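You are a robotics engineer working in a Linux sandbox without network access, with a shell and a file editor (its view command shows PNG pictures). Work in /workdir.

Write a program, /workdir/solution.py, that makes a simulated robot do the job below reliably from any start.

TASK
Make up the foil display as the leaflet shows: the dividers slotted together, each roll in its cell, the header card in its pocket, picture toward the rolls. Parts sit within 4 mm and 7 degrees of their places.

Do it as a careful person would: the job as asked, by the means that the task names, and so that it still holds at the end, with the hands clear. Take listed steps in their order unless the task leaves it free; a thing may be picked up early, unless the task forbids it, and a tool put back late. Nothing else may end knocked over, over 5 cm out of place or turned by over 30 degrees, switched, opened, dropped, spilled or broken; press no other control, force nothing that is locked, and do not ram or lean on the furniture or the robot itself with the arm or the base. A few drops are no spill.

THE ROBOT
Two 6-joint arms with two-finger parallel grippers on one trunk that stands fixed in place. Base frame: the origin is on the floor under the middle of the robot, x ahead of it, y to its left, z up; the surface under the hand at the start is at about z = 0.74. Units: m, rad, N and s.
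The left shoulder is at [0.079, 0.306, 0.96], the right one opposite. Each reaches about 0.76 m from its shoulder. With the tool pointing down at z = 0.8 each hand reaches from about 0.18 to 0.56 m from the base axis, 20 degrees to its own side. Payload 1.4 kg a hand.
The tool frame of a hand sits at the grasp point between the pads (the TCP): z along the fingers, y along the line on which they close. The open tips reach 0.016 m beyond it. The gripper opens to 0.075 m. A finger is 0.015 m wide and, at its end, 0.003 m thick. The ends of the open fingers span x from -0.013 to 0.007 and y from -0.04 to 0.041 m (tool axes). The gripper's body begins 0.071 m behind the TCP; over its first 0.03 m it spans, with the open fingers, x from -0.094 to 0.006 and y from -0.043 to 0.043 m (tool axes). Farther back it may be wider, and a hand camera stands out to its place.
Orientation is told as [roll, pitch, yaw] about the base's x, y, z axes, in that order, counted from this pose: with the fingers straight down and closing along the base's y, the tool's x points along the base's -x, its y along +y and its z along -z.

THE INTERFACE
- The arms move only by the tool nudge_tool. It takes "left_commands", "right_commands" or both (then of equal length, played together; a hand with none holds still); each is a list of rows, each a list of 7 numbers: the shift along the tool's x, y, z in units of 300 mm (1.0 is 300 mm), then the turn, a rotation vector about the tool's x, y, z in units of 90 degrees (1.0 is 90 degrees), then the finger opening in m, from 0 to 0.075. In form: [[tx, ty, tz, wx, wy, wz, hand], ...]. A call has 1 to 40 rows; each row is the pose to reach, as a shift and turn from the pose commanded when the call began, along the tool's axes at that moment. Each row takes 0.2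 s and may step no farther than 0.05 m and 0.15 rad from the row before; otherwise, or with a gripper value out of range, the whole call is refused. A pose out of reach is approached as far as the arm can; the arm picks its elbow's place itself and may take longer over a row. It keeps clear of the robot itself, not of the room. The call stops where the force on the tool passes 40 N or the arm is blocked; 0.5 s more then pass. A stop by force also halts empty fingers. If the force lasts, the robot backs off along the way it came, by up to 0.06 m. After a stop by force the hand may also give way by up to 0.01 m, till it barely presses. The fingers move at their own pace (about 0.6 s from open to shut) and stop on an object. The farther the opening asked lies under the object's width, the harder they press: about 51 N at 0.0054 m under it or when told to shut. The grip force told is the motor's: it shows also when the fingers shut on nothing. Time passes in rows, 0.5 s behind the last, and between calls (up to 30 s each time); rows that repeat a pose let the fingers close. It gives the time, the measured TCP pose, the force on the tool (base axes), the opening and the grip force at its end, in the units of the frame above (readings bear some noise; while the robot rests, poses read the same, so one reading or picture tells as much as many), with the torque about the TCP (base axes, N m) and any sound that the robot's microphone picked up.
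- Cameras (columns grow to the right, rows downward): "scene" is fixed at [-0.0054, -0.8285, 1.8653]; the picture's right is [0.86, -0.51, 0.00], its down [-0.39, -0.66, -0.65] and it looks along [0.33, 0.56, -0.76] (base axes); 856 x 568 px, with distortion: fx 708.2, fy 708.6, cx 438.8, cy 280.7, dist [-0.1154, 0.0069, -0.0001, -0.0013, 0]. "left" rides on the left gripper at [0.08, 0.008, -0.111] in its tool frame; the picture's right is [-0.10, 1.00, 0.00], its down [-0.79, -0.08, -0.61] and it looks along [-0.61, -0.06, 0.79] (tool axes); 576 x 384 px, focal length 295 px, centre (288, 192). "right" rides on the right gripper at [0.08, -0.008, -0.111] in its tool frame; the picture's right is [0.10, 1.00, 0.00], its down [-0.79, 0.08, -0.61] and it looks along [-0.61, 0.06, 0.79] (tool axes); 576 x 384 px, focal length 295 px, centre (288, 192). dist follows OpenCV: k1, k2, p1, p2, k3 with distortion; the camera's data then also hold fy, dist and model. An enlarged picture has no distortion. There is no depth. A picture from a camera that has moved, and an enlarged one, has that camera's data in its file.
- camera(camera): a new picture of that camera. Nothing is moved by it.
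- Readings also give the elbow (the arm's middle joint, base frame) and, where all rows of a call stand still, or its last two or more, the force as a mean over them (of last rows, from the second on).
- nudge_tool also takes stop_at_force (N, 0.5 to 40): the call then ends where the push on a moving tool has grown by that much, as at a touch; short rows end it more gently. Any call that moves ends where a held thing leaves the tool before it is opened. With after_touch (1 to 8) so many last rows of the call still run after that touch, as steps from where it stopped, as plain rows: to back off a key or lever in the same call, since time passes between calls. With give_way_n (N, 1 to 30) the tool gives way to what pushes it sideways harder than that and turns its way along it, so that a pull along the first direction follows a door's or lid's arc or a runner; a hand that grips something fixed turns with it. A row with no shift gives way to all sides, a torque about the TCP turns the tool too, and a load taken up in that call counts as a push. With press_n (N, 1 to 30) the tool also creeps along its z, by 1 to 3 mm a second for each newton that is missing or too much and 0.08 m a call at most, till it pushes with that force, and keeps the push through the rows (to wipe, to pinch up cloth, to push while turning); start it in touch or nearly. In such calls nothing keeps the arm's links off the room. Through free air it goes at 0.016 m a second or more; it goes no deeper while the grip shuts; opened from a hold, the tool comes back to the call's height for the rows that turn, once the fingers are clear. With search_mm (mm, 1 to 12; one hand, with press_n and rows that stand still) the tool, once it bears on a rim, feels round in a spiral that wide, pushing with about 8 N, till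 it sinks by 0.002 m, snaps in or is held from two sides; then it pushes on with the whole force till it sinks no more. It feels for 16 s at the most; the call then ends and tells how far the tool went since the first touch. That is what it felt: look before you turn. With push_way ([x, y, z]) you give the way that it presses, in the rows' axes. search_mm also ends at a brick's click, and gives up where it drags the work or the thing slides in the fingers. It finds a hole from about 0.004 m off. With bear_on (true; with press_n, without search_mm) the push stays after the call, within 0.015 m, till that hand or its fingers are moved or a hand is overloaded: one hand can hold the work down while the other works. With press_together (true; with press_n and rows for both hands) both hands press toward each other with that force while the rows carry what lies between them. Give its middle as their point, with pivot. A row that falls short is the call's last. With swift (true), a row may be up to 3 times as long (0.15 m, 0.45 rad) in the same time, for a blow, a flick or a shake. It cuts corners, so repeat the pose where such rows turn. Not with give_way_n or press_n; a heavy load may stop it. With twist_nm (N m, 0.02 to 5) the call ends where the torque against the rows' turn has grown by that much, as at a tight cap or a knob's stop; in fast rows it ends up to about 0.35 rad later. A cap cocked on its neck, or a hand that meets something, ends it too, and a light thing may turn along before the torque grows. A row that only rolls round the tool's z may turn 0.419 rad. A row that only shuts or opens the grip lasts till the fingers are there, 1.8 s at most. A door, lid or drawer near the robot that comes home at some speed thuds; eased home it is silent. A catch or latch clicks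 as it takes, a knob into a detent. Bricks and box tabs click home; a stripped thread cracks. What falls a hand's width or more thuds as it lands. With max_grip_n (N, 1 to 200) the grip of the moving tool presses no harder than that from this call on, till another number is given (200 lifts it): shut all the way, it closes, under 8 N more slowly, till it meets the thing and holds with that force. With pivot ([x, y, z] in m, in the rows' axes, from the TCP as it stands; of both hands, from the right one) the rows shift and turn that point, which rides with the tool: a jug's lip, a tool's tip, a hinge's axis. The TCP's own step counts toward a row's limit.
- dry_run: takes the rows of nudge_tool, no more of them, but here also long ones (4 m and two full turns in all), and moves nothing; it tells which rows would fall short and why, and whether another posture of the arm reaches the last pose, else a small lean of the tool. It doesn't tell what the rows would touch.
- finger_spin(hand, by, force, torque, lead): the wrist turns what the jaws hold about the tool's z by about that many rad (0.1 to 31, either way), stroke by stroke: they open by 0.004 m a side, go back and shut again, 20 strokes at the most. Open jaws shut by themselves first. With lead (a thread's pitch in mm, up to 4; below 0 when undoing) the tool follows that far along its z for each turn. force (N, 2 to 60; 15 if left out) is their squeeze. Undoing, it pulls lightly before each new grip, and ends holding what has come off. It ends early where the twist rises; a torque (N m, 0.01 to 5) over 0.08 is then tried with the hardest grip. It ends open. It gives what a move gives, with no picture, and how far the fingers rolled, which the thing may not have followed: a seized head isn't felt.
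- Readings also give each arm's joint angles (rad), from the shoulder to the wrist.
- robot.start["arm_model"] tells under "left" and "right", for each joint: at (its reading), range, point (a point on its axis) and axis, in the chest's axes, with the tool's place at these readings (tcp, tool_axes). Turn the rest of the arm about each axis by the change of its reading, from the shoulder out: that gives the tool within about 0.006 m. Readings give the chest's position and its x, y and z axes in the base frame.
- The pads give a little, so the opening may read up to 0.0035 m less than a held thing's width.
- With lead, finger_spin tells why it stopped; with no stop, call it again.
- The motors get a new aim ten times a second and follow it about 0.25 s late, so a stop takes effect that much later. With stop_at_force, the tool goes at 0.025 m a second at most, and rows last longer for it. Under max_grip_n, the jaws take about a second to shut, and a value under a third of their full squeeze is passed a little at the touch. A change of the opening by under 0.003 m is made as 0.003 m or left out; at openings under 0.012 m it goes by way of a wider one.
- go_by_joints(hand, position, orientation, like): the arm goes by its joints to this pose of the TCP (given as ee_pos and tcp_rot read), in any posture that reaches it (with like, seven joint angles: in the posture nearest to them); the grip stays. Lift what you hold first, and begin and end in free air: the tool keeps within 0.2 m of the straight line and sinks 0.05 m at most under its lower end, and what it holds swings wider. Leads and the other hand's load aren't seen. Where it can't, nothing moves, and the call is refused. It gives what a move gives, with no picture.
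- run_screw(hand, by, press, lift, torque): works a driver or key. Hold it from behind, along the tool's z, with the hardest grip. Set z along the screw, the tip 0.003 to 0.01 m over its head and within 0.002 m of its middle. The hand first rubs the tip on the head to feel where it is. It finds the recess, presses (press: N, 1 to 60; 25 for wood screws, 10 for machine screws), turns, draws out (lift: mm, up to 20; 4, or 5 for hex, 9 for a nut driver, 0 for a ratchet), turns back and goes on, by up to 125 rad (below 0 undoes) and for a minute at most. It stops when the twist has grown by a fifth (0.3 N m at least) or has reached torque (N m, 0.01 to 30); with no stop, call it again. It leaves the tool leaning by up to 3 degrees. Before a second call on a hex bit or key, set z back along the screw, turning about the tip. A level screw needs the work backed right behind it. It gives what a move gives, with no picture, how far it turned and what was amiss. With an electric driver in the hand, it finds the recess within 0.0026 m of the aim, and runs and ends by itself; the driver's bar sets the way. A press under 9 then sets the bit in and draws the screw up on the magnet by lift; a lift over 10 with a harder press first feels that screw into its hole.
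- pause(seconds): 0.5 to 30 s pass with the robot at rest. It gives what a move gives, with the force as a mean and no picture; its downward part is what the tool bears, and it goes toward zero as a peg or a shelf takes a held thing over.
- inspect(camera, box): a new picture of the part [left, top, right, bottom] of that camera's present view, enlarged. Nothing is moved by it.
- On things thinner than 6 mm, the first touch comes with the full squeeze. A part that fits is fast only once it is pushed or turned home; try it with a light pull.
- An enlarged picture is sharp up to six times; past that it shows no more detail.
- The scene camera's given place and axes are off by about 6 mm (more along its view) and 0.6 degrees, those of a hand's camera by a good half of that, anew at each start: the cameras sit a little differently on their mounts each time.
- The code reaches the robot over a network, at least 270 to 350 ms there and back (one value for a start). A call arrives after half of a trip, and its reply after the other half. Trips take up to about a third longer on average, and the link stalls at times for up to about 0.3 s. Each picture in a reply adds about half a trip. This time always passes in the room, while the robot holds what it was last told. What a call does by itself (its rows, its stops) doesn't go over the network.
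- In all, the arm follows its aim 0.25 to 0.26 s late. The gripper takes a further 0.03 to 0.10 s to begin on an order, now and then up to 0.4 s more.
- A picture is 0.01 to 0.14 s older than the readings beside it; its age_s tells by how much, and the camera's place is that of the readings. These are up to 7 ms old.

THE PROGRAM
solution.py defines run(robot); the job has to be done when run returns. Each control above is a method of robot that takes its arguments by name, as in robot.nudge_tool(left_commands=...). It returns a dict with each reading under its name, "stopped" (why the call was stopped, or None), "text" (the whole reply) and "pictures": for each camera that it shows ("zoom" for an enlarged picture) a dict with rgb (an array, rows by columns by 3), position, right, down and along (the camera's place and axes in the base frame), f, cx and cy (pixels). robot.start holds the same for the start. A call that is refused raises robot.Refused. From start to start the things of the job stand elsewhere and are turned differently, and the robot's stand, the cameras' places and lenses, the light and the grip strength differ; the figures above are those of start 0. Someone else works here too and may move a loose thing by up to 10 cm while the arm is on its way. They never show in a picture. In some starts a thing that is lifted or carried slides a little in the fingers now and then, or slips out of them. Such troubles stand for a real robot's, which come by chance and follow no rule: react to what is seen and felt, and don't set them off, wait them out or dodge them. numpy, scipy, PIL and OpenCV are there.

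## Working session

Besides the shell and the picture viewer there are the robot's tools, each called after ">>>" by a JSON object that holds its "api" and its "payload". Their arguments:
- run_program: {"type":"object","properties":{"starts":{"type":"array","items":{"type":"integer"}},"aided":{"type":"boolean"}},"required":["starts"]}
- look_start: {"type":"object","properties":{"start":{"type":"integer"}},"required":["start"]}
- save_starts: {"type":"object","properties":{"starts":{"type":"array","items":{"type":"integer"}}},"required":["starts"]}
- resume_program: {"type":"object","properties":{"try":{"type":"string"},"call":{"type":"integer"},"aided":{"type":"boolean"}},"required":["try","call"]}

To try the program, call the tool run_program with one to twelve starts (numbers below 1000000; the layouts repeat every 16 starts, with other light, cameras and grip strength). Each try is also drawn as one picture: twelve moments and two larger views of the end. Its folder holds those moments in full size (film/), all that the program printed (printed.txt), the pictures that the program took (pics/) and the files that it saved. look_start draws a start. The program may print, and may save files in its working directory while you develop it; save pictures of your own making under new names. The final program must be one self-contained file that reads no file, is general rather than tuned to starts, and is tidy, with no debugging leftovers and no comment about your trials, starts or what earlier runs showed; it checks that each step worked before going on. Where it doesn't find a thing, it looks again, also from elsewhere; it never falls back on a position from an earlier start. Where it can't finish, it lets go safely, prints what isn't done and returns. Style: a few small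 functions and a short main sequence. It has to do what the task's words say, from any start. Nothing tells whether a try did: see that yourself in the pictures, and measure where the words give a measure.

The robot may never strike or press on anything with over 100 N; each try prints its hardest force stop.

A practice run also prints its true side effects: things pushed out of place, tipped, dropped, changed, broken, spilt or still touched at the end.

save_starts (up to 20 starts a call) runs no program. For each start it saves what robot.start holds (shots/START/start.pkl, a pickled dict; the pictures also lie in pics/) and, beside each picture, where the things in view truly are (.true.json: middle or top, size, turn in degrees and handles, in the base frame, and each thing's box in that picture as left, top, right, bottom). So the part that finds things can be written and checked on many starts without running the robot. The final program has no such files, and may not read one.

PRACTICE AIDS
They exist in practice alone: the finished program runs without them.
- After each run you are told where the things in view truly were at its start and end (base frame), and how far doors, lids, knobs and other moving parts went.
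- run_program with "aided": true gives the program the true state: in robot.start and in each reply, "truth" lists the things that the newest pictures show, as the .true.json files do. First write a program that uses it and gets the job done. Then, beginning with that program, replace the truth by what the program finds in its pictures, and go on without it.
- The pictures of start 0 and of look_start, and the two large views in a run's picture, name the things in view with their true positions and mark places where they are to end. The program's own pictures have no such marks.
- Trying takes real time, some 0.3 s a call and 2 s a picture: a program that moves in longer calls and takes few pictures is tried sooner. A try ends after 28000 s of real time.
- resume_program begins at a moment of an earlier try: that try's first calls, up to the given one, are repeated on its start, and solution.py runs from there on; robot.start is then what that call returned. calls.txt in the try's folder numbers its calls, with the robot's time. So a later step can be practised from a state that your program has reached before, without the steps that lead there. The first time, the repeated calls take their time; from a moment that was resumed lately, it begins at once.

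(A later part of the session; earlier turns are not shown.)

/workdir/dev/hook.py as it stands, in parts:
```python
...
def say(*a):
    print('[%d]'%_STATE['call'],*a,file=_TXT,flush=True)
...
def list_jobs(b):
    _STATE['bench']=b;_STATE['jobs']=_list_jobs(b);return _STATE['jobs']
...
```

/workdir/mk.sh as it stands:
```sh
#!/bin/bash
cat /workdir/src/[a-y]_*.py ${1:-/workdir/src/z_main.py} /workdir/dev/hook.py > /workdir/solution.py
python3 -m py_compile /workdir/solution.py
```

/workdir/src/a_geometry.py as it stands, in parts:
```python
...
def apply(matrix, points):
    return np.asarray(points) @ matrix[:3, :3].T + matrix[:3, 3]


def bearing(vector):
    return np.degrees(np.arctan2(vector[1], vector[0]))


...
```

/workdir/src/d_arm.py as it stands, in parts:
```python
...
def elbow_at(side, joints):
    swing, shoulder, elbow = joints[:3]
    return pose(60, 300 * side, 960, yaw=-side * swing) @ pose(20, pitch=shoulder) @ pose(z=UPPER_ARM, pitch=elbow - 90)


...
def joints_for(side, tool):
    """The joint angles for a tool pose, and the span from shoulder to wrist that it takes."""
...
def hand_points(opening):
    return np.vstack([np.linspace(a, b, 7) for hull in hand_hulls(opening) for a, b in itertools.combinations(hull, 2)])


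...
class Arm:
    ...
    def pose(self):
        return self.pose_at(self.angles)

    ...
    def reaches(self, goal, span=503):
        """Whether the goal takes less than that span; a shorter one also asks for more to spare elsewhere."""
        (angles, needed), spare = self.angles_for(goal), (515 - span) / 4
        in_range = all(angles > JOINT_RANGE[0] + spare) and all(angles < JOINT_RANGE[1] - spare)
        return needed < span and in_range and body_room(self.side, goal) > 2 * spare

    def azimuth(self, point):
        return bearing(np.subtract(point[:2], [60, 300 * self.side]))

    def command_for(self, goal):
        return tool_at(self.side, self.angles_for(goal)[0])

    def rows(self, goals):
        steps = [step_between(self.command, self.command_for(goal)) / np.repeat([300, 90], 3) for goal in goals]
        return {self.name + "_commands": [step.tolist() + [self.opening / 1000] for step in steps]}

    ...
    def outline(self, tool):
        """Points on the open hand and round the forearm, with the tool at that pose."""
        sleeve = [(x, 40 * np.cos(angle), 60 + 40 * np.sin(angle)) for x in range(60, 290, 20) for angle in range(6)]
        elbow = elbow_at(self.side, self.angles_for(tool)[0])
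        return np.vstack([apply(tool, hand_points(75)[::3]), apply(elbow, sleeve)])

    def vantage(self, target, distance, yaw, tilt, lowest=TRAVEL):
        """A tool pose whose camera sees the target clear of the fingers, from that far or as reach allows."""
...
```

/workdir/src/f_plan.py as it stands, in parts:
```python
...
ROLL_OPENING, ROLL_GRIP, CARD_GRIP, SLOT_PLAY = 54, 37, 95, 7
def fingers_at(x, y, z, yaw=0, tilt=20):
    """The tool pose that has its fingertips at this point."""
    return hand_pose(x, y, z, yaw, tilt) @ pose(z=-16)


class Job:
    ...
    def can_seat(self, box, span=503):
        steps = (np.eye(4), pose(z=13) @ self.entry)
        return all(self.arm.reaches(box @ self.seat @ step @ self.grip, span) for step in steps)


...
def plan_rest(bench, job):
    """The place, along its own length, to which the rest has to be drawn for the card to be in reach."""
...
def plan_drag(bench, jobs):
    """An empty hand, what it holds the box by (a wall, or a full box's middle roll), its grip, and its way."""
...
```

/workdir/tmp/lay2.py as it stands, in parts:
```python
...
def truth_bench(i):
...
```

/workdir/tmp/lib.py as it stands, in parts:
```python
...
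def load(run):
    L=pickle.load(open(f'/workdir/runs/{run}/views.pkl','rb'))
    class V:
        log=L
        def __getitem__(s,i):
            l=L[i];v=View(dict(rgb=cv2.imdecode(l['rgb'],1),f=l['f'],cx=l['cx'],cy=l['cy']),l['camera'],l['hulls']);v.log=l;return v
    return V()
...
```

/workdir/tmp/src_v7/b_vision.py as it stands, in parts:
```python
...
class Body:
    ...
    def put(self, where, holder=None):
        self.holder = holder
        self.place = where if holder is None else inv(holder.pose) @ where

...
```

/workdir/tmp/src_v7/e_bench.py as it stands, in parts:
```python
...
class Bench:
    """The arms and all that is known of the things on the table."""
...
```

```bash
cd /workdir; cat tmp/ev.sh tmp/lg.sh; for r in 047_start54 047_start62 047_start70 047_start78 047_start73; do echo == $r; grep -n "HIND\|post\|TROUBLE\|JOB\|TEXT" runs/$r/log.txt | cut -c1-260 | head -50; done
```

```text
#!/bin/bash
grep -E "${2:-JOB|TROUBLE|seat|TEXT|seek|rescue|push|Error|mv }" /workdir/runs/$1/log.txt | grep -v "None \['stops so far" | sed 's/  */ /g; s/\[ /[/g' | cut -c1-${3:-170}
#!/bin/bash
# lg.sh RUN from to [width]
awk -F'[][]' -v a=$2 -v b=$3 '$2+0>=a && $2+0<=b' /workdir/runs/$1/log.txt | grep -v "None \['stops so far" | grep -v 'fit .*q \(0.[789]\|1.0\)' | sed 's/  */ /g; s/\[ /[/g' | cut -c1-${4:-150}
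== 047_start54
27:[80] JOB divider 1
37:[118] post [ 207.5  -18.3 1002.3] dist 428 turn 15 gap 50
66:[144] JOB divider 2
69:[152] post [ 178.9  -31.8 1029.3] dist 468 turn 15 gap 51
99:[178] JOB divider 3
102:[186] post [ 303.5 -136.6 1002.3] dist 428 turn 0 gap 46
135:[215] JOB divider 4
138:[224] post [ 304.7 -136.4 1002.3] dist 428 turn 0 gap 88
167:[252] JOB gold roll
170:[260] post [243.8 151.  994.6] dist 428 turn 0 gap 78
212:[295] JOB silver roll
214:[299] TROUBLE the silver roll is not where it was
224:[347] post [244.9 152.8 994.6] dist 428 turn 0 gap 98
261:[379] JOB orange roll
264:[387] post [244.  152.3 994.6] dist 428 turn 0 gap 121
285:[407] JOB red roll
286:[407] TROUBLE the red roll is not to be seen
301:[464] post [244.5 152.8 994.6] dist 428 turn 0 gap 52
342:[499] JOB pink roll
345:[507] post [243.5 152.8 994.6] dist 428 turn 0 gap 71
378:[536] JOB purple roll
381:[544] post [243.7 153.  994.6] dist 428 turn 0 gap 94
402:[564] JOB blue roll
405:[572] post [ 258.8  212.2 1021.6] dist 468 turn -15 gap 54
434:[598] JOB green roll
437:[606] post [243.7 153.  994.6] dist 428 turn 0 gap 36
474:[638] JOB black roll
477:[646] post [243.3 153.2 994.6] dist 428 turn 0 gap 65
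511:[677] JOB header card
516:[686] post [ 366.1 -146.2 1002.3] dist 428 turn 0 gap 67
517:[686] post [ 206.3   16.4 1002.3] dist 428 turn 0 gap 49
518:[689] HIND left 3 [544.8 291.3 878. ] [467.9  33.7 925.4] left hand would fall short: row 11, 12 (row 11: the arm would meet the other arm; short by 0.015 m and 0.0 rad; no clear posture reaches the last pose
519:[690] HIND left 4 [544.8 291.3 878. ] [467.9  33.7 925.4] left hand would fall short: row 12, 13 (row 12: the arm would meet the other arm; short by 0.016 m and 0.0 rad; no clear posture reaches the last pose
520:[691] HIND left 4 [544.8 291.3 878. ] [467.9  33.7 925.4] left hand would fall short: row 3, 4, 15, 16 (row 3: joint 4 at its end (1 is at the shoulder); short by 0.009 m and 0.0 rad; no clear posture reaches
521:[692] HIND left 3 [544.8 291.3 878. ] [467.9  33.7 925.4] left hand would fall short: row 3, 13, 14 (row 3: joint 4 at its end (1 is at the shoulder); short by 0.004 m and 0.0 rad; no clear posture reaches th
522:[697] HIND right 3 [ 206.3  -43.6 1027.3] [ 206.3   16.4 1002.3] right hand would fall short: row 3 (row 3: the arm would meet the other arm; short by 0.013 m and 0.0 rad; no clear posture reaches the last pose from
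523:[698] HIND right 4 [ 206.3  -43.6 1027.3] [ 206.3   16.4 1002.3] right hand would fall short: row 4 (row 4: the arm would meet the other arm; short by 0.013 m and 0.0 rad; no clear posture reaches the last pose from
524:[699] HIND right 4 [ 206.3  -43.6 1027.3] [ 206.3   16.4 1002.3] right hand would fall short: row 6, 7 (row 6: the arm would meet the other arm; short by 0.01 m and 0.0 rad; no clear posture reaches the last pose fr
525:[700] HIND right 3 [ 206.3  -43.6 1027.3] [ 206.3   16.4 1002.3] right hand would fall short: row 6, 7 (row 6: the arm would meet the other arm; short by 0.016 m and 0.0 rad; no clear posture reaches the last pose f
526:[700] TROUBLE the right hand has no free way
530:[709] post [ 368.2 -147.7 1002.3] dist 428 turn 0 gap 67
531:[709] post [ 209.    15.4 1002.3] dist 428 turn 0 gap 49
532:[712] HIND left 3 [270. 320. 990.] [470.8  32.5 923.4] left hand would fall short: row 17, 18 (row 17: the arm would meet the other arm; short by 0.013 m and 0.07 rad; no clear posture reaches the last pos
533:[713] HIND left 4 [270. 320. 990.] [470.8  32.5 923.4] left hand would fall short: row 18, 19 (row 18: the arm would meet the other arm; short by 0.013 m and 0.052 rad; no clear posture reaches the last po
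534:[714] HIND left 4 [270. 320. 990.] [470.8  32.5 923.4] left hand would fall short: row 20, 21 (row 20: the arm would meet the other arm; short by 0.014 m and 0.07 rad; no clear posture reaches the last pos
535:[715] HIND left 3 [270. 320. 990.] [470.8  32.5 923.4] left hand would fall short: row 20, 21 (row 20: the arm would meet the other arm; short by 0.014 m and 0.07 rad; no clear posture reaches the last pos
536:[720] HIND right 3 [ 209.   -44.6 1027.3] [ 209.    15.4 1002.3] right hand would fall short: row 3 (row 3: the arm would meet the other arm; short by 0.014 m and 0.0 rad; no clear posture reaches the last pose from
537:[721] HIND right 4 [ 209.   -44.6 1027.3] [ 209.    15.4 1002.3] right hand would fall short: row 4 (row 4: the arm would meet the other arm; short by 0.014 m and 0.0 rad; no clear posture reaches the last pose from
538:[722] HIND right 4 [ 209.   -44.6 1027.3] [ 209.    15.4 1002.3] right hand would fall short: row 6, 7 (row 6: the arm would meet the other arm; short by 0.013 m and 0.0 rad; no clear posture reaches the last pose f
539:[723] HIND right 3 [ 209.   -44.6 1027.3] [ 209.    15.4 1002.3] right hand would fall short: row 6, 7 (row 6: the arm would meet the other arm; short by 0.015 m and 0.0 rad; no clear posture reaches the last pose f
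== 047_start62
27:[80] JOB divider 1
37:[118] post [ 171.2   60.9 1028.6] dist 468 turn 5 gap 48
54:[135] TEXT None ['left hand out of reach, approached as far as the arm can: row 2 (row 2: the arm would meet the other arm; short by 0.004 m and 0.017 rad)']
81:[155] TEXT None ['left hand out of reach, approached as far as the arm can: row 2 (row 2: the arm would meet the other arm; short by 0.004 m and 0.0 rad)']
100:[169] TEXT None ['left hand out of reach, approached as far as the arm can: row 7 (row 7: the arm would meet the other arm; short by 0.004 m and 0.017 rad)']
106:[172] TEXT None ['left hand out of reach, approached as far as the arm can: row 1 (row 1: the arm would meet the other arm; short by 0.006 m and 0.0 rad)']
108:[172] TROUBLE the divider 1 does not go in
109:[173] HIND left 3 [411.7 105.6 794.2] [270. 320. 990.] left hand would fall short: row 1, 2 (row 1: the arm would meet the other arm; short by 0.03 m and 0.0 rad; another posture of the arm reaches the las
110:[174] HIND left 4 [411.7 105.6 794.2] [270. 320. 990.] left hand would fall short: row 1, 2 (row 1: the arm would meet the other arm; short by 0.03 m and 0.0 rad; another posture of the arm reaches the las
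111:[175] HIND left 4 [411.7 105.6 794.2] [270. 320. 990.] left hand would fall short: row 1, 2 (row 1: the arm would meet the other arm; short by 0.03 m and 0.0 rad; another posture of the arm reaches the las
118:[199] post [149.9 105.2 995.1] dist 468 turn 0 gap 70
143:[222] JOB divider 2
146:[231] post [149.  104.  995.1] dist 468 turn 0 gap 52
188:[268] TEXT None ['left hand out of reach, approached as far as the arm can: row 3 (row 3: the arm would meet the other arm; short by 0.004 m and 0.017 rad)']
206:[282] TEXT None ['left hand out of reach, approached as far as the arm can: row 8 (row 8: the arm would meet the other arm; short by 0.004 m and 0.017 rad)']
212:[286] TROUBLE the divider 2 does not go in
213:[290] TEXT None ['right hand out of reach, approached as far as the arm can: row 5 (row 5: joint 4 at its end (1 is at the shoulder); short by 0.009 m and 0.0 rad)']
217:[296] post [140.4 120.7 976.6] dist 468 turn -0 gap 62
247:[322] JOB divider 3
250:[331] post [ 302.1  -51.5 1001.6] dist 428 turn 0 gap 63
283:[360] JOB divider 4
286:[369] post [ 307.7  -51.2 1001.6] dist 428 turn 0 gap 102
311:[394] JOB gold roll
314:[402] post [ 266.4  245.7 1000. ] dist 428 turn 0 gap 91
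343:[428] JOB silver roll
346:[436] post [ 258.7  255.  1000. ] dist 428 turn -0 gap 110
388:[471] JOB orange roll
391:[480] post [ 260.2  253.2 1000. ] dist 428 turn 0 gap 133
424:[509] JOB red roll
427:[517] post [ 257.5  250.9 1000. ] dist 428 turn 0 gap 58
472:[555] JOB pink roll
475:[564] post [ 257.8  252.3 1000. ] dist 428 turn 0 gap 76
504:[590] JOB purple roll
507:[599] post [ 257.9  250.6 1000. ] dist 428 turn 0 gap 103
536:[625] JOB blue roll
539:[633] post [ 238.4  269.8 1027. ] dist 468 turn 0 gap 60
584:[671] JOB green roll
587:[679] post [ 258.6  250.6 1000. ] dist 428 turn 0 gap 40
624:[711] JOB black roll
627:[719] post [ 257.1  249.1 1000. ] dist 428 turn 0 gap 72
660:[750] JOB header card
663:[758] post [ 350.1  -93.4 1028.6] dist 468 turn 0 gap 52
664:[758] post [155.5 106.8 995.1] dist 468 turn 0 gap 79
666:[765] HIND right 3 [155.5 106.8 995.1] [ 350.1  -93.4 1028.6] right hand would fall short: row 2, 3, 4, 5, 6, 7, 8, 9, 10, 11 (row 2: the arm would meet the other arm; short by 0.012 m and 0.052 rad; another post
667:[766] HIND right 4 [155.5 106.8 995.1] [ 350.1  -93.4 1028.6] right hand would fall short: row 1, 2, 3, 4, 5, 6, 7, 8, 9, 10, 11, 12, 13 (row 1: the arm would meet the other arm; short by 0.008 m and 0.035 rad; a
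668:[767] HIND right 4 [155.5 106.8 995.1] [ 350.1  -93.4 1028.6] right hand would fall short: row 1, 2, 3, 4, 5, 6, 7, 8, 9, 10, 11, 12, 13, 14 (row 1: the arm would meet the other arm; short by 0.01 m and 0.0 rad; 
669:[768] HIND right 3 [155.5 106.8 995.1] [ 350.1  -93.4 1028.6] right hand would fall short: row 1, 2, 3, 4, 5, 6, 7, 8, 9, 10, 11, 12, 13, 14 (row 1: the arm would meet the other arm; short by 0.009 m and 0.0 rad;
670:[768] TROUBLE the right hand has no free way
671:[769] HIND left 3 [476.7  94.9 910.9] [270. 320. 990.] left hand would fall short: row 3, 4, 5, 6, 7, 8, 9, 10, 11, 12, 13, 14, 15, 16, 17, 18, 19 (row 3: the arm would meet the other arm; short by 0.004 m
672:[773] TEXT None ['right hand out of reach, approached as far as the arm can: row 4 (row 4: joint 4 at its end (1 is at the shoulder); short by 0.009 m and 0.0 rad)']
== 047_start70
27:[68] JOB divider 1
37:[106] post [217.2 -20.7 999.1] dist 428 turn 15 gap 44
62:[129] JOB divider 2
65:[137] post [ 186.9  -32.5 1026.1] dist 468 turn 15 gap 45
91:[160] JOB divider 3
94:[168] post [ 307.2 -129.7  999.1] dist 428 turn 0 gap 37
123:[194] JOB divider 4
126:[203] post [ 310.5 -130.4  999.1] dist 428 turn 0 gap 79
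159:[234] JOB gold roll
162:[242] post [ 241.8  155.  1000.8] dist 428 turn 0 gap 82
191:[268] JOB silver roll
194:[276] post [ 243.7  158.8 1000.8] dist 428 turn 0 gap 104
223:[302] JOB orange roll
226:[310] post [ 243.6  158.3 1000.8] dist 428 turn 0 gap 127
247:[330] JOB red roll
249:[334] TROUBLE the red roll is not where it was
259:[367] post [ 245.2  157.1 1000.8] dist 428 turn 0 gap 57
284:[390] JOB pink roll
287:[398] post [ 244.   159.2 1000.8] dist 428 turn 0 gap 78
312:[421] JOB purple roll
315:[429] post [ 242.4  156.6 1000.8] dist 428 turn 0 gap 100
336:[449] JOB blue roll
339:[457] post [ 260.8  216.3 1027.8] dist 468 turn -15 gap 57
364:[480] JOB green roll
367:[488] post [ 243.5  156.6 1000.8] dist 428 turn 0 gap 43
388:[508] JOB black roll
391:[516] post [ 244.1  156.7 1000.8] dist 428 turn 0 gap 68
412:[538] JOB header card
416:[547] post [ 371.2 -141.5  999.1] dist 428 turn -0 gap 60
417:[547] post [216.   13.6 999.1] dist 428 turn 0 gap 45
418:[550] HIND left 3 [543.9 291.7 875.9] [468.8  31.6 926.2] left hand would fall short: row 12, 13 (row 12: the arm would meet the other arm; short by 0.015 m and 0.0 rad; no clear posture reaches the last pose
419:[551] HIND left 4 [543.9 291.7 875.9] [468.8  31.6 926.2] left hand would fall short: row 12, 13 (row 12: the arm would meet the other arm; short by 0.019 m and 0.0 rad; no clear posture reaches the last pose
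420:[552] HIND left 4 [543.9 291.7 875.9] [468.8  31.6 926.2] left hand would fall short: row 3, 4, 5, 15, 16 (row 3: joint 4 at its end (1 is at the shoulder); short by 0.01 m and 0.0 rad; no clear posture reach
421:[553] HIND left 3 [543.9 291.7 875.9] [468.8  31.6 926.2] left hand would fall short: row 13, 14 (row 13: the arm would meet the other arm; short by 0.018 m and 0.0 rad; no clear posture reaches the last pose
422:[558] HIND right 3 [ 216.   -46.4 1024.1] [216.   13.6 999.1] right hand would fall short: row 3 (row 3: the arm would meet the other arm; short by 0.012 m and 0.0 rad; no clear posture reaches the last pose from
423:[559] HIND right 4 [ 216.   -46.4 1024.1] [216.   13.6 999.1] right hand would fall short: row 4 (row 4: the arm would meet the other arm; short by 0.013 m and 0.0 rad; no clear posture reaches the last pose from
424:[560] HIND right 4 [ 216.   -46.4 1024.1] [216.   13.6 999.1] right hand would fall short: row 6, 7 (row 6: the arm would meet the other arm; short by 0.013 m and 0.0 rad; no clear posture reaches the last pose f
425:[561] HIND right 3 [ 216.   -46.4 1024.1] [216.   13.6 999.1] right hand would fall short: row 6, 7 (row 6: the arm would meet the other arm; short by 0.016 m and 0.0 rad; no clear posture reaches the last pose f
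426:[561] TROUBLE the right hand has no free way
430:[570] post [ 373.  -142.9  999.1] dist 428 turn 0 gap 60
431:[570] post [217.8  12.4 999.1] dist 428 turn 0 gap 45
432:[573] HIND left 3 [270. 320. 990.] [471.2  30.5 923.3] left hand would fall short: row 17, 18 (row 17: the arm would meet the other arm; short by 0.017 m and 0.087 rad; no clear posture reaches the last po
433:[574] HIND left 4 [270. 320. 990.] [471.2  30.5 923.3] left hand would fall short: row 18, 19 (row 18: the arm would meet the other arm; short by 0.018 m and 0.07 rad; no clear posture reaches the last pos
434:[575] HIND left 4 [270. 320. 990.] [471.2  30.5 923.3] left hand would fall short: row 20, 21 (row 20: the arm would meet the other arm; short by 0.016 m and 0.087 rad; no clear posture reaches the last po
435:[576] HIND left 3 [270. 320. 990.] [471.2  30.5 923.3] left hand would fall short: row 20, 21 (row 20: the arm would meet the other arm; short by 0.016 m and 0.087 rad; no clear posture reaches the last po
436:[581] HIND right 3 [ 217.8  -47.6 1024.1] [217.8  12.4 999.1] right hand would fall short: row 3 (row 3: the arm would meet the other arm; short by 0.015 m and 0.0 rad; no clear posture reaches the last pose from
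437:[582] HIND right 4 [ 217.8  -47.6 1024.1] [217.8  12.4 999.1] right hand would fall short: row 4 (row 4: the arm would meet the other arm; short by 0.016 m and 0.0 rad; no clear posture reaches the last pose from
438:[583] HIND right 4 [ 217.8  -47.6 1024.1] [217.8  12.4 999.1] right hand would fall short: row 6, 7 (row 6: the arm would meet the other arm; short by 0.018 m and 0.0 rad; no clear posture reaches the last pose f
439:[584] HIND right 3 [ 217.8  -47.6 1024.1] [217.8  12.4 999.1] right hand would fall short: row 6, 7 (row 6: the arm would meet the other arm; short by 0.016 m and 0.0 rad; no clear posture reaches the last pose f
440:[584] TROUBLE the right hand has no free way
== 047_start78
27:[80] JOB divider 1
37:[118] post [ 185.3   54.3 1045.2] dist 468 turn 5 gap 39
62:[141] TEXT None ['left hand out of reach, approached as far as the arm can: row 16 (row 16: the arm would meet the other arm; short by 0.004 m and 0.017 rad)']
88:[161] TEXT None ['left hand out of reach, approached as far as the arm can: row 3 (row 3: the arm would meet the other arm; short by 0.004 m and 0.017 rad)']
112:[178] TEXT None ['left hand out of reach, approached as far as the arm can: row 3 (row 3: the arm would meet the other arm; short by 0.004 m and 0.017 rad)']
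119:[182] TROUBLE the divider 1 does not go in
120:[186] TEXT None ['right hand out of reach, approached as far as the arm can: row 4 (row 4: joint 4 at its end (1 is at the shoulder); short by 0.009 m and 0.0 rad)']
125:[192] post [ 174.1   80.6 1030.3] dist 468 turn 0 gap 40
126:[195] HIND left 3 [270. 320. 990.] [410.9 120.7 846.1] left hand would fall short: row 18, 19, 20 (row 18: the arm would meet the other arm; short by 0.012 m and 0.0 rad; no clear posture reaches the last 
127:[196] HIND left 4 [270. 320. 990.] [410.9 120.7 846.1] left hand would fall short: row 19, 20, 21 (row 19: the arm would meet the other arm; short by 0.012 m and 0.0 rad; no clear posture reaches the last 
128:[197] HIND left 4 [270. 320. 990.] [410.9 120.7 846.1] left hand would fall short: row 21, 22, 23 (row 21: the arm would meet the other arm; short by 0.018 m and 0.0 rad; no clear posture reaches the last 
129:[198] HIND left 3 [270. 320. 990.] [410.9 120.7 846.1] left hand would fall short: row 21, 22, 23 (row 21: the arm would meet the other arm; short by 0.018 m and 0.0 rad; no clear posture reaches the last 
131:[204] HIND right 3 [ 174.1   20.6 1055.3] [ 174.1   80.6 1030.3] right hand would fall short: row 3 (row 3: the arm would meet the other arm; short by 0.011 m and 0.0 rad; no clear posture reaches the last pose from
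132:[205] HIND right 4 [ 174.1   20.6 1055.3] [ 174.1   80.6 1030.3] right hand would fall short: row 4 (row 4: the arm would meet the other arm; short by 0.01 m and 0.0 rad; no clear posture reaches the last pose from 
133:[206] HIND right 4 [ 174.1   20.6 1055.3] [ 174.1   80.6 1030.3] right hand would fall short: row 7 (row 7: the arm would meet the other arm; short by 0.02 m and 0.0 rad; no clear posture reaches the last pose from 
134:[207] HIND right 3 [ 174.1   20.6 1055.3] [ 174.1   80.6 1030.3] right hand would fall short: row 3, 7 (row 3: joint 4 at its end (1 is at the shoulder); short by 0.019 m and 0.0 rad; no clear posture reaches the la
135:[208] TEXT None ['right hand out of reach, approached as far as the arm can: row 3 (row 3: joint 4 at its end (1 is at the shoulder); short by 0.019 m and 0.0 rad)']
137:[209] TROUBLE the right hand is held up
138:[213] TEXT None ['right hand out of reach, approached as far as the arm can: row 1 (row 1: joint 4 at its end (1 is at the shoulder); short by 0.005 m and 0.0 rad)']
143:[219] post [ 174.2   80.8 1030.3] dist 468 turn -0 gap 40
144:[222] HIND left 3 [270. 320. 990.] [410.8 121.1 846.2] left hand would fall short: row 18, 19, 20 (row 18: the arm would meet the other arm; short by 0.013 m and 0.0 rad; no clear posture reaches the last 
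145:[223] HIND left 4 [270. 320. 990.] [410.8 121.1 846.2] left hand would fall short: row 19, 20, 21 (row 19: the arm would meet the other arm; short by 0.015 m and 0.0 rad; no clear posture reaches the last 
146:[224] HIND left 4 [270. 320. 990.] [410.8 121.1 846.2] left hand would fall short: row 21, 22, 23 (row 21: the arm would meet the other arm; short by 0.02 m and 0.0 rad; no clear posture reaches the last p
147:[225] HIND left 3 [270. 320. 990.] [410.8 121.1 846.2] left hand would fall short: row 21, 22, 23 (row 21: the arm would meet the other arm; short by 0.02 m and 0.0 rad; no clear posture reaches the last p
149:[231] HIND right 3 [ 174.2   20.8 1055.3] [ 174.2   80.8 1030.3] right hand would fall short: row 3 (row 3: the arm would meet the other arm; short by 0.011 m and 0.0 rad; no clear posture reaches the last pose from
150:[232] HIND right 4 [ 174.2   20.8 1055.3] [ 174.2   80.8 1030.3] right hand would fall short: row 4 (row 4: the arm would meet the other arm; short by 0.011 m and 0.0 rad; no clear posture reaches the last pose from
151:[233] HIND right 4 [ 174.2   20.8 1055.3] [ 174.2   80.8 1030.3] right hand would fall short: row 7 (row 7: the arm would meet the other arm; short by 0.02 m and 0.0 rad; no clear posture reaches the last pose from 
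152:[234] HIND right 3 [ 174.2   20.8 1055.3] [ 174.2   80.8 1030.3] right hand would fall short: row 3, 7 (row 3: joint 4 at its end (1 is at the shoulder); short by 0.014 m and 0.0 rad; no clear posture reaches the la
153:[235] TEXT None ['right hand out of reach, approached as far as the arm can: row 3 (row 3: joint 4 at its end (1 is at the shoulder); short by 0.014 m and 0.0 rad)']
155:[236] TROUBLE the right hand is held up
156:[240] TEXT None ['right hand out of reach, approached as far as the arm can: row 2 (row 2: joint 4 at its end (1 is at the shoulder); short by 0.008 m and 0.0 rad)']
161:[246] post [ 174.3   80.6 1030.3] dist 468 turn -0 gap 40
162:[249] HIND left 3 [270. 320. 990.] [410.8 120.6 845.6] left hand would fall short: row 19, 20 (row 19: the arm would meet the other arm; short by 0.022 m and 0.0 rad; no clear posture reaches the last pose
163:[250] HIND left 4 [270. 320. 990.] [410.8 120.6 845.6] left hand would fall short: row 20, 21 (row 20: the arm would meet the other arm; short by 0.023 m and 0.0 rad; no clear posture reaches the last pose
164:[251] HIND left 4 [270. 320. 990.] [410.8 120.6 845.6] left hand would fall short: row 21, 22, 23 (row 21: the arm would meet the other arm; short by 0.006 m and 0.0 rad; no clear posture reaches the last 
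165:[252] HIND left 3 [270. 320. 990.] [410.8 120.6 845.6] left hand would fall short: row 21, 22, 23 (row 21: the arm would meet the other arm; short by 0.006 m and 0.0 rad; no clear posture reaches the last 
167:[258] HIND right 3 [ 174.3   20.6 1055.3] [ 174.3   80.6 1030.3] right hand would fall short: row 3 (row 3: the arm would meet the other arm; short by 0.013 m and 0.0 rad; no clear posture reaches the last pose from
168:[259] HIND right 4 [ 174.3   20.6 1055.3] [ 174.3   80.6 1030.3] right hand would fall short: row 4 (row 4: the arm would meet the other arm; short by 0.012 m and 0.0 rad; no clear posture reaches the last pose from
169:[260] HIND right 4 [ 174.3   20.6 1055.3] [ 174.3   80.6 1030.3] right hand would fall short: row 7 (row 7: the arm would meet the other arm; short by 0.022 m and 0.0 rad; no clear posture reaches the last pose from
170:[261] HIND right 3 [ 174.3   20.6 1055.3] [ 174.3   80.6 1030.3] right hand would fall short: row 3, 6, 7 (row 3: joint 4 at its end (1 is at the shoulder); short by 0.014 m and 0.0 rad; no clear posture reaches the
171:[262] TEXT None ['right hand out of reach, approached as far as the arm can: row 3 (row 3: joint 4 at its end (1 is at the shoulder); short by 0.013 m and 0.0 rad)']
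173:[263] TROUBLE the right hand is held up
174:[267] TEXT None ['right hand out of reach, approached as far as the arm can: row 2 (row 2: joint 4 at its end (1 is at the shoulder); short by 0.009 m and 0.0 rad)']
179:[273] post [ 174.7   80.6 1030.3] dist 468 turn 0 gap 40
180:[276] HIND left 3 [270. 320. 990.] [411.2 120.8 846.2] left hand would fall short: row 19, 20 (row 19: the arm would meet the other arm; short by 0.021 m and 0.0 rad; no clear posture reaches the last pose
181:[277] HIND left 4 [270. 320. 990.] [411.2 120.8 846.2] left hand would fall short: row 20, 21 (row 20: the arm would meet the other arm; short by 0.023 m and 0.0 rad; no clear posture reaches the last pose
182:[278] HIND left 4 [270. 320. 990.] [411.2 120.8 846.2] left hand would fall short: row 21, 22, 23 (row 21: the arm would meet the other arm; short by 0.004 m and 0.0 rad; no clear posture reaches the last 
183:[279] HIND left 3 [270. 320. 990.] [411.2 120.8 846.2] left hand would fall short: row 21, 22, 23 (row 21: the arm would meet the other arm; short by 0.004 m and 0.0 rad; no clear posture reaches the last 
185:[285] HIND right 3 [ 174.7   20.6 1055.3] [ 174.7   80.6 1030.3] right hand would fall short: row 3 (row 3: the arm would meet the other arm; short by 0.011 m and 0.0 rad; no clear posture reaches the last pose from
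186:[286] HIND right 4 [ 174.7   20.6 1055.3] [ 174.7   80.6 1030.3] right hand would fall short: row 4 (row 4: the arm would meet the other arm; short by 0.01 m and 0.0 rad; no clear posture reaches the last pose from 
== 047_start73
27:[80] JOB divider 1
37:[118] post [ 195.9   19.5 1002.1] dist 428 turn 0 gap 43
81:[150] TEXT stopped in row 14 (left hand): the force on the tool passed its limit at 40 N (the readings are from after the stop); the commanded pose is now the measured one ['stopped in row 14 (left hand): the force on the tool passed its limit at 40 N (the 
135:[185] TEXT None ['left hand out of reach, approached as far as the arm can: row 8 (row 8: the arm would meet the other arm; short by 0.003 m and 0.052 rad)']
158:[202] TEXT None ['left hand out of reach, approached as far as the arm can: row 7 (row 7: the arm would meet the other arm; short by 0.003 m and 0.017 rad)']
163:[206] TEXT None ['left hand out of reach, approached as far as the arm can: row 3 (row 3: the arm would meet the other arm; short by 0.003 m and 0.0 rad)']
169:[210] TROUBLE the divider 1 does not go in
173:[219] post [ 189.4   12.2 1002.1] dist 428 turn 0 gap 44
206:[248] JOB divider 2
209:[256] post [ 197.2  -40.8 1002.1] dist 428 turn 15 gap 50
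243:[286] JOB divider 3
246:[294] post [ 300.9 -150.3 1002.1] dist 428 turn 0 gap 69
291:[332] JOB divider 4
294:[341] post [ 301.1 -148.7 1002.1] dist 428 turn 0 gap 109
327:[372] JOB gold roll
330:[380] post [ 240.1  145.2 1018.8] dist 428 turn 0 gap 73
371:[415] JOB silver roll
374:[423] post [ 242.   146.6 1018.8] dist 428 turn 0 gap 93
400:[446] JOB orange roll
403:[454] post [ 241.2  145.6 1018.8] dist 428 turn 0 gap 118
428:[477] JOB red roll
431:[485] post [ 241.3  144.9 1018.8] dist 428 turn 0 gap 49
468:[517] JOB pink roll
471:[526] post [ 242.1  145.7 1018.8] dist 428 turn 0 gap 62
497:[549] JOB purple roll
500:[557] post [ 241.5  145.1 1018.8] dist 428 turn 0 gap 92
533:[586] JOB blue roll
536:[594] post [ 265.1  192.  1005.6] dist 428 turn -15 gap 36
565:[620] JOB green roll
569:[629] post [ 236.3  149.8 1061.7] dist 468 turn 0 gap 49
606:[661] JOB black roll
609:[669] post [ 241.7  145.1 1018.8] dist 428 turn 0 gap 58
647:[703] JOB header card
650:[711] post [ 362.7 -159.  1002.1] dist 428 turn 0 gap 49
651:[711] post [ 195.8   -3.6 1002.1] dist 428 turn 0 gap 66
```

```bash
cd /workdir; ls runs/047_start73 runs/047_start73/film; sed -n 140,152p runs/047_start73/calls.txt | cut -c1-200; cat tmp/lay2.py | head -40; cat > tmp/w4.py <<'E'
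from lay2 import *
import pickle
for run,call in (('047_start73',149),('047_start62',134),('047_start78',140),('047_start54',689),('047_start54',630)):
    s=pickle.load(open(f'/workdir/runs/{run}/states.pkl','rb'))[call]
    L,R=[s['arms'][n][4] for n in('left','right')]
    if call==689: L=L.copy();L[:3,3]=[467.9,33.7,925.4]
    P={}
    for side,t in((1,L),(-1,R)):
        j=joints_for(side,t)[0];el=elbow_at(side,j)
        print(run,side,'tcp',t[:3,3],'j',j,'elbow',el[:3,3],'wrist1',apply(el,[245,0,60]),'wrist2',apply(t,[-44,0,-166.3]),'cam',apply(t,[80,0,-111]))
        sleeve=[(x,40*np.cos(a),60+40*np.sin(a)) for x in range(60,290,20) for a in range(6)]
        P[side]=(np.vstack([apply(t,hand_points(75)),apply(el,sleeve)]),t,el)
    D=cdist(P[1][0],P[-1][0]);i,k=np.unravel_index(D.argmin(),D.shape);n=len(hand_points(75))
    for side,q in((1,i),(-1,k)):
        print('   ',side,'%.0f'%D.min(),P[side][0][q],'hand' if q<n else 'sleeve',apply(inv(P[side][1 if q<n else 2]),P[side][0][q]))
E
cd tmp; python3 w4.py
```

```text
runs/047_start73:
calib.pkl
calls.txt
film
film.png
log.txt
pics
printed.txt
solution.py
states.pkl
views.pkl

runs/047_start73/film:
00_0s.png
01_53s.png
02_95s.png
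03_160s.png
04_260s.png
05_410s.png
06_577s.png
07_796s.png
08_988s.png
09_1218s.png
10_1426s.png
11_1678s.png
140 248.2 s inspect
141 253.4 s nudge_tool
142 253.9 s inspect
143 254.5 s inspect
144 259.7 s nudge_tool
145 260.1 s inspect
146 260.7 s inspect
147 266.4 s nudge_tool
148 266.9 s inspect
149 267.6 s inspect
150 271.8 s nudge_tool
151 272.9 s go_by_joints
152 273.2 s inspect
from lib import *
import kin
np.set_printoptions(precision=1,suppress=True,linewidth=170)
def truth_bench(i):
    s=pickle.load(open(f'/workdir/shots/{i}/start.pkl','rb'))
    class R: start=s
    b=Bench(R);T=kin.layout(i)
    b.box.put(true_pose([t for t in T if 'box' in t['name']][0]))
    D=np.array([t['centre'][:2] for t in T if 'divider' in t['name']])*1e3
    C=[t for t in T if 'card' in t['name']][0];ph=C['yaw']+90
    b.rest.put(pose(*D.mean(0),TABLE,ph)@pose(22.5))
    for r in b.rolls:
        t=[t for t in T if t['name'].startswith(r.name.split()[0]+' foil')]
        if t: r.put(pose(*np.array(t[0]['centre'][:2])*1e3,TABLE))
    return b
S=.5
def px(p): return np.int32(np.c_[(450-np.atleast_2d(p)[:,1])*S,(760-np.atleast_2d(p)[:,0])*S])
def top(b,i,extra=()):
    im=np.full((280,440,3),255,np.uint8)
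    for x in(250,400,500,600):cv2.line(im,*map(tuple,px([[x,450],[x,-450]]).tolist()),(215,215,215))
    cv2.line(im,*map(tuple,px([[200,0],[760,0]]).tolist()),(215,215,215))
    for t,w,c in[(b.box,b.box.pose,(0,0,160)),(b.rest,b.rest.pose,(0,120,160))]+list(extra):
        cv2.polylines(im,[cv2.convexHull(px(apply(w,t.corners)))],True,c,1,cv2.LINE_AA)
    for r in b.rolls:
        if r.place is not None: cv2.circle(im,tuple(px(r.pose[:2,3])[0].tolist()),9,PAINTS[r.name.split()[0]][0][::-1],-1)
    cv2.putText(im,str(i),(5,20),0,.7,(0,0,0),2);cv2.rectangle(im,(0,0),(439,279),(0,0,0))
    return im
if __name__=='__main__':
    mont([top(truth_bench(i),i) for i in range(16)],'a.png',4,.85)
047_start73 1 tcp [390.1  39.8 804. ] j [ 32.   36.3  98.6  33.1  62.  -57. ] elbow [ 209.6  206.4 1172.7] wrist1 [ 392.5   92.  1042. ] wrist2 [405.4  83.9 969.6] cam [401.4 164.1 860.1]
047_start73 -1 tcp [ 195.    17.9 1001.1] j [ 72.    7.7  91.6  66.8 113.2  60.4] elbow [  77.1 -247.2 1221.6] wrist1 [ 154.6   -8.  1241.1] wrist2 [ 160.1    8.9 1169.3] cam [  75.2   -2.4 1064. ]
    1 54 [ 285.5  128.1 1108.9] sleeve [120.  -26.1  29.7]
    -1 54 [ 245.4   96.5 1092.2] hand [-96.   71.5 -52. ]
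047_start62 1 tcp [412.6  97.8 803.3] j [ 27.   32.3 104.5  31.2  69.6 -66.7] elbow [ 203.5  226.9 1183.1] wrist1 [ 391.9  130.9 1045.6] wrist2 [405.6 124.  973.2] cam [419.4 215.1 873.4]
047_start62 -1 tcp [ 194.8   37.9 1023.6] j [ 73.6  18.1  73.2  80.2 114.4  60.2] elbow [  88.8 -202.2 1211. ] wrist1 [ 158.4   34.  1265.5] wrist2 [ 161.5   44.5 1192.3] cam [  76.1   20.7 1089.5]
    1 51 [ 272.   162.7 1130.6] sleeve [100.  -26.1  29.7]
    -1 51 [ 239.8  126.2 1114.7] hand [-96.   71.5 -61.5]
047_start78 1 tcp [404.  104.9 818.7] j [ 25.9  27.2 109.1  28.7  68.6 -60.2] elbow [ 186.6  238.5 1194.8] wrist1 [ 377.7  145.7 1058.9] wrist2 [394.9 137.3 987.4] cam [397.4 225.1 883.8]
047_start78 -1 tcp [ 206.9   30.9 1040.1] j [ 69.4  19.1  67.6  83.5 108.7  51.2] elbow [  97.4 -200.6 1209.5] wrist1 [ 182.4   25.  1283.7] wrist2 [ 186.8   36.8 1210.8] cam [  95.8    4.4 1115.4]
    1 48 [ 281.4  163.4 1114. ] sleeve [140.  -26.1  29.7]
    -1 48 [ 254.5  124.2 1117.8] hand [-96.   71.5 -52. ]
047_start54 1 tcp [467.9  33.7 925.4] j [ 32.2  42.9  57.6  66.2  74.2 -60.9] elbow [ 228.9  193.7 1153.5] wrist1 [ 442.1   59.6 1168.2] wrist2 [ 456.5   50.5 1096.2] cam [ 470.6  147.1 1001.9]
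047_start54 -1 tcp [ 208.5   18.5 1002.6] j [ 71.   10.   88.8  68.2 115.2  59.8] elbow [  81.4 -237.9 1220. ] wrist1 [ 163.4   -0.4 1242.1] wrist2 [ 168.9   15.3 1170. ] cam [  86.7    2.3 1062.7]
    1 47 [ 301.1  101.5 1200. ] sleeve [100.  -39.6  65.6]
    -1 47 [ 272.4   66.5 1189.3] hand [-150.   36. -132.]
047_start54 1 tcp [ 246.   136.2 1006.8] j [ 44.7 -26.3 122.2  50.9  96.4   5.6] elbow [  -9.   368.2 1196.7] wrist1 [ 168.7  192.6 1231.3] wrist2 [ 197.5  164.1 1169.4] cam [ 141.8  210.8 1054.7]
047_start54 -1 tcp [350.3  53.7 825.1] j [51.3 38.4 88.9 32.5 95.  12. ] elbow [ 175.1 -156.3 1166.8] wrist1 [ 319.7   24.  1065.7] wrist2 [335.6  43.9 996.2] cam [260.4 -16.5 900.6]
    1 35 [ 242.4   45.3 1100.4] hand [-96.  -71.5 -52. ]
    -1 35 [ 266.1   21.1 1093. ] sleeve [200.  40.  60.]
```

```bash
cd /workdir; ls dev; cat > tmp/w5.py <<'E'
from lay2 import *
import pickle
rng=np.random.default_rng(0);out=[]
for i in range(16):
    b=truth_bench(i);J=list_jobs(b);r0=b.rest.pose
    r=plan_rest(b,J[-1]);b.rest.put(r@pose(-5*(norm(r-r0)>5)))
    if not all(j.can_seat(b.box.pose,497) for j in J):
        arm,thing,grip,W=plan_drag(b,J);b.box.put(W[-1])
    box=b.box.pose;print(i,box[:2,3],'%.0f'%bearing(box[:,0]),flush=True)
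    out.append(box)
pickle.dump(out,open('boxes.pkl','wb'))
E
cd tmp; python3 w5.py
```

```text
base0.py
e1.py
e2.py
e3.py
e4.py
e5.py
e6.py
e7.py
e8.py
hook.py
vis0.py
x1.py
x10.py
x2.py
x20.py
x3.py
x4.py
x5.py
x5a.py
x6.py
x6a.py
x7.py
x8.py
x9.py
0 [417.  -8.] 29
1 [426.  19.] 26
2 [402.  30.] 9
3 [443.  25.] 37
4 [420.  53.] 14
5 [442.  31.] 31
6 [396.  70.] -9
7 [419.  67.] 9
8 [401.  21.] 11
9 [367.  55.] 10
10 [428.  -6.] 34
11 [440.  69.] 23
12 [424.  15.] 25
13 [413.  10.] 21
14 [358. 112.] 13
15 [394.   6.] 25
```

```bash
cd /workdir; cat > dev/x21.py <<'E'

def run(robot):
    import pickle
    b=Bench(robot);J=list_jobs(b);rng=np.random.default_rng(1);out=[]
    B=pickle.load(open('/workdir/tmp/boxes.pkl','rb'))
    while len(out)<1200:
        box=B[rng.integers(16)]@pose(*rng.normal(0,12,2),yaw=rng.normal(0,4));j=J[rng.choice([0,1,2,3,7,10,11,13,13,13])];w=j.arm.partner
        if j.part.is_round: j.grip=fingers_at(0,0,ROLL_GRIP,tilt=rng.choice([20,25,30,40]))
        work=box@j.seat@pose(z=rng.uniform(0,j.entry[2,3]+25))@j.grip
        yaw=bearing((box@j.seat)[:,0])-90*w.side;yaw+=np.clip(w.azimuth(box[:,3])-yaw,-15,15)
        target,turn=(([45,0,30],65),([10,-15,30],0))[rng.integers(2)] if j.part is b.card else ([0,0,30],0)
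        try: p=w.vantage(apply(box,target),rng.choice([400,430,470]),yaw+turn+rng.uniform(-25,15)*w.side,28)
        except Trouble: continue
        if not j.arm.reaches(work): continue
        g=cdist(w.outline(p),j.arm.outline(work)).min()
        if not 10<g<85: continue
        j.arm.opening=0.;w.opening=75.
        t=robot.dry_run(**j.arm.rows([work]),**w.rows([p]))['text']
        out.append((j.part.name,{j.arm.side:j.arm.command_for(work),w.side:w.command_for(p)},g,t))
        if len(out)<12: say(j.part.name,'%.0f'%g,t)
    pickle.dump(out,open('pairs.pkl','wb'))
E
./mk.sh dev/x21.py
```

```text
(no output)
```

>>> {"api": "run_program", "payload": {"starts": [0], "aided": true}}

```text
start 0: the program ran to its end; ended at 447 s after 1200 calls; force stops 0; side effects: none; picture: runs/048_start0/film.png
truly, at the start (base frame, m): display box middle [0.467, -0.068, 0.762], turned -76.0 degrees; slotted divider middle [0.436, 0.237, 0.766], turned -94.0 degrees; slotted divider middle [0.481, 0.233, 0.766], turned -94.0 degrees; slotted divider middle [0.526, 0.23, 0.766], turned -94.0 degrees; slotted divider middle [0.571, 0.227, 0.766], turned -94.0 degrees; header card middle [0.613, 0.224, 0.821], turned -94.0 degrees; gold foil roll middle [0.456, -0.346, 0.772], turned -104.0 degrees; silver foil roll middle [0.386, -0.201, 0.772], turned -101.0 degrees; orange foil roll middle [0.628, -0.21, 0.772], turned -84.0 degrees; red foil roll middle [0.331, -0.389, 0.772], turned -82.0 degrees; pink foil roll middle [0.608, -0.15, 0.772], turned -75.0 degrees; purple foil roll middle [0.545, -0.216, 0.772], turned -58.0 degrees; blue foil roll middle [0.311, -0.168, 0.772], turned -101.0 degrees; green foil roll middle [0.596, -0.386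, 0.772], turned -122.0 degrees; black foil roll middle [0.45, -0.208, 0.772], turned -118.0 degrees; small letter t block middle [0.37, 0.49, 0.752], turned -98.0 degrees
truly, at the end (base frame, m): display box middle [0.467, -0.068, 0.762], turned -76.0 degrees; slotted divider middle [0.436, 0.237, 0.766], turned -94.0 degrees; slotted divider middle [0.481, 0.233, 0.766], turned -94.0 degrees; slotted divider middle [0.526, 0.23, 0.766], turned -94.0 degrees; slotted divider middle [0.571, 0.227, 0.766], turned -94.0 degrees; header card middle [0.613, 0.224, 0.821], turned -94.0 degrees; gold foil roll middle [0.456, -0.346, 0.772], turned -104.0 degrees; silver foil roll middle [0.386, -0.201, 0.772], turned -101.0 degrees; orange foil roll middle [0.628, -0.21, 0.772], turned -84.0 degrees; red foil roll middle [0.331, -0.389, 0.772], turned -82.0 degrees; pink foil roll middle [0.608, -0.15, 0.772], turned -75.0 degrees; purple foil roll middle [0.545, -0.216, 0.772], turned -58.0 degrees; blue foil roll middle [0.311, -0.168, 0.772], turned -101.0 degrees; green foil roll middle [0.596, -0.386, 0.772], turned -122.0 degrees; black foil roll middle [0.45, -0.208, 0.772], turned -118.0 degrees; small letter t block middle [0.37, 0.49, 0.752], turned -98.0 degrees
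```

```bash
cd /workdir; cut -c1-400 runs/048_start0/log.txt | head -30; cat > tmp/w6.py <<'E'
from lay2 import *
import pickle,collections,re
D=pickle.load(open('/workdir/runs/048_start0/pairs.pkl','rb'))
print(collections.Counter(re.sub(r'[\d.]+','#',d[3]) for d in D).most_common(14))
for lo in range(10,85,5):
    print(lo,[(n,sum('other arm' in d[3] for d in D if lo<=d[2]<lo+5 and n in d[0]),sum(1 for d in D if lo<=d[2]<lo+5 and n in d[0])) for n in('divider 1','divider 2','divider 3','roll','card')])
E
cd tmp; python3 w6.py
```

```text
[1] red roll 56 every row is in reach
[2] red roll 54 every row is in reach
[3] divider 4 80 every row is in reach
[4] blue roll 35 every row is in reach
[5] divider 2 37 every row is in reach
[6] divider 1 83 every row is in reach
[7] divider 3 66 every row is in reach
[8] blue roll 39 every row is in reach
[9] blue roll 32 every row is in reach
[10] header card 65 every row is in reach
[11] red roll 69 every row is in reach
[('every row is in reach', 1168), ('left hand would fall short: row # (row #: the arm would meet the other arm; short by # m and # rad; another posture of the arm reaches the last pose)\nright hand would fall short: row # (row #: the arm would meet the other arm; short by # m and # rad; another posture of the arm reaches the last pose)', 20), ('left hand would fall short: row # (row #: the arm would meet the other arm; short by # m and # rad; another posture of the arm reaches the last pose)', 8), ('right hand would fall short: row # (row #: the arm would meet the other arm; short by # m and # rad; another posture of the arm reaches the last pose)', 4)]
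10 [('divider 1', 2, 2), ('divider 2', 5, 5), ('divider 3', 0, 0), ('roll', 5, 23), ('card', 0, 0)]
15 [('divider 1', 0, 0), ('divider 2', 1, 5), ('divider 3', 0, 0), ('roll', 0, 30), ('card', 0, 0)]
20 [('divider 1', 2, 2), ('divider 2', 4, 15), ('divider 3', 0, 0), ('roll', 0, 43), ('card', 0, 0)]
25 [('divider 1', 0, 0), ('divider 2', 1, 13), ('divider 3', 0, 0), ('roll', 0, 31), ('card', 0, 1)]
30 [('divider 1', 3, 4), ('divider 2', 1, 14), ('divider 3', 0, 2), ('roll', 0, 43), ('card', 1, 5)]
35 [('divider 1', 2, 3), ('divider 2', 0, 27), ('divider 3', 0, 19), ('roll', 0, 44), ('card', 0, 11)]
40 [('divider 1', 2, 9), ('divider 2', 0, 19), ('divider 3', 0, 12), ('roll', 0, 50), ('card', 0, 23)]
45 [('divider 1', 0, 5), ('divider 2', 0, 17), ('divider 3', 0, 14), ('roll', 0, 37), ('card', 2, 31)]
50 [('divider 1', 0, 6), ('divider 2', 0, 13), ('divider 3', 0, 7), ('roll', 0, 42), ('card', 1, 7)]
55 [('divider 1', 0, 16), ('divider 2', 0, 22), ('divider 3', 0, 16), ('roll', 0, 31), ('card', 0, 14)]
60 [('divider 1', 0, 14), ('divider 2', 0, 13), ('divider 3', 0, 17), ('roll', 0, 31), ('card', 0, 44)]
65 [('divider 1', 0, 24), ('divider 2', 0, 12), ('divider 3', 0, 16), ('roll', 0, 26), ('card', 0, 18)]
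70 [('divider 1', 0, 14), ('divider 2', 0, 9), ('divider 3', 0, 11), ('roll', 0, 24), ('card', 0, 13)]
75 [('divider 1', 0, 20), ('divider 2', 0, 14), ('divider 3', 0, 11), ('roll', 0, 21), ('card', 0, 23)]
80 [('divider 1', 0, 14), ('divider 2', 0, 7), ('divider 3', 0, 8), ('roll', 0, 16), ('card', 0, 16)]
```

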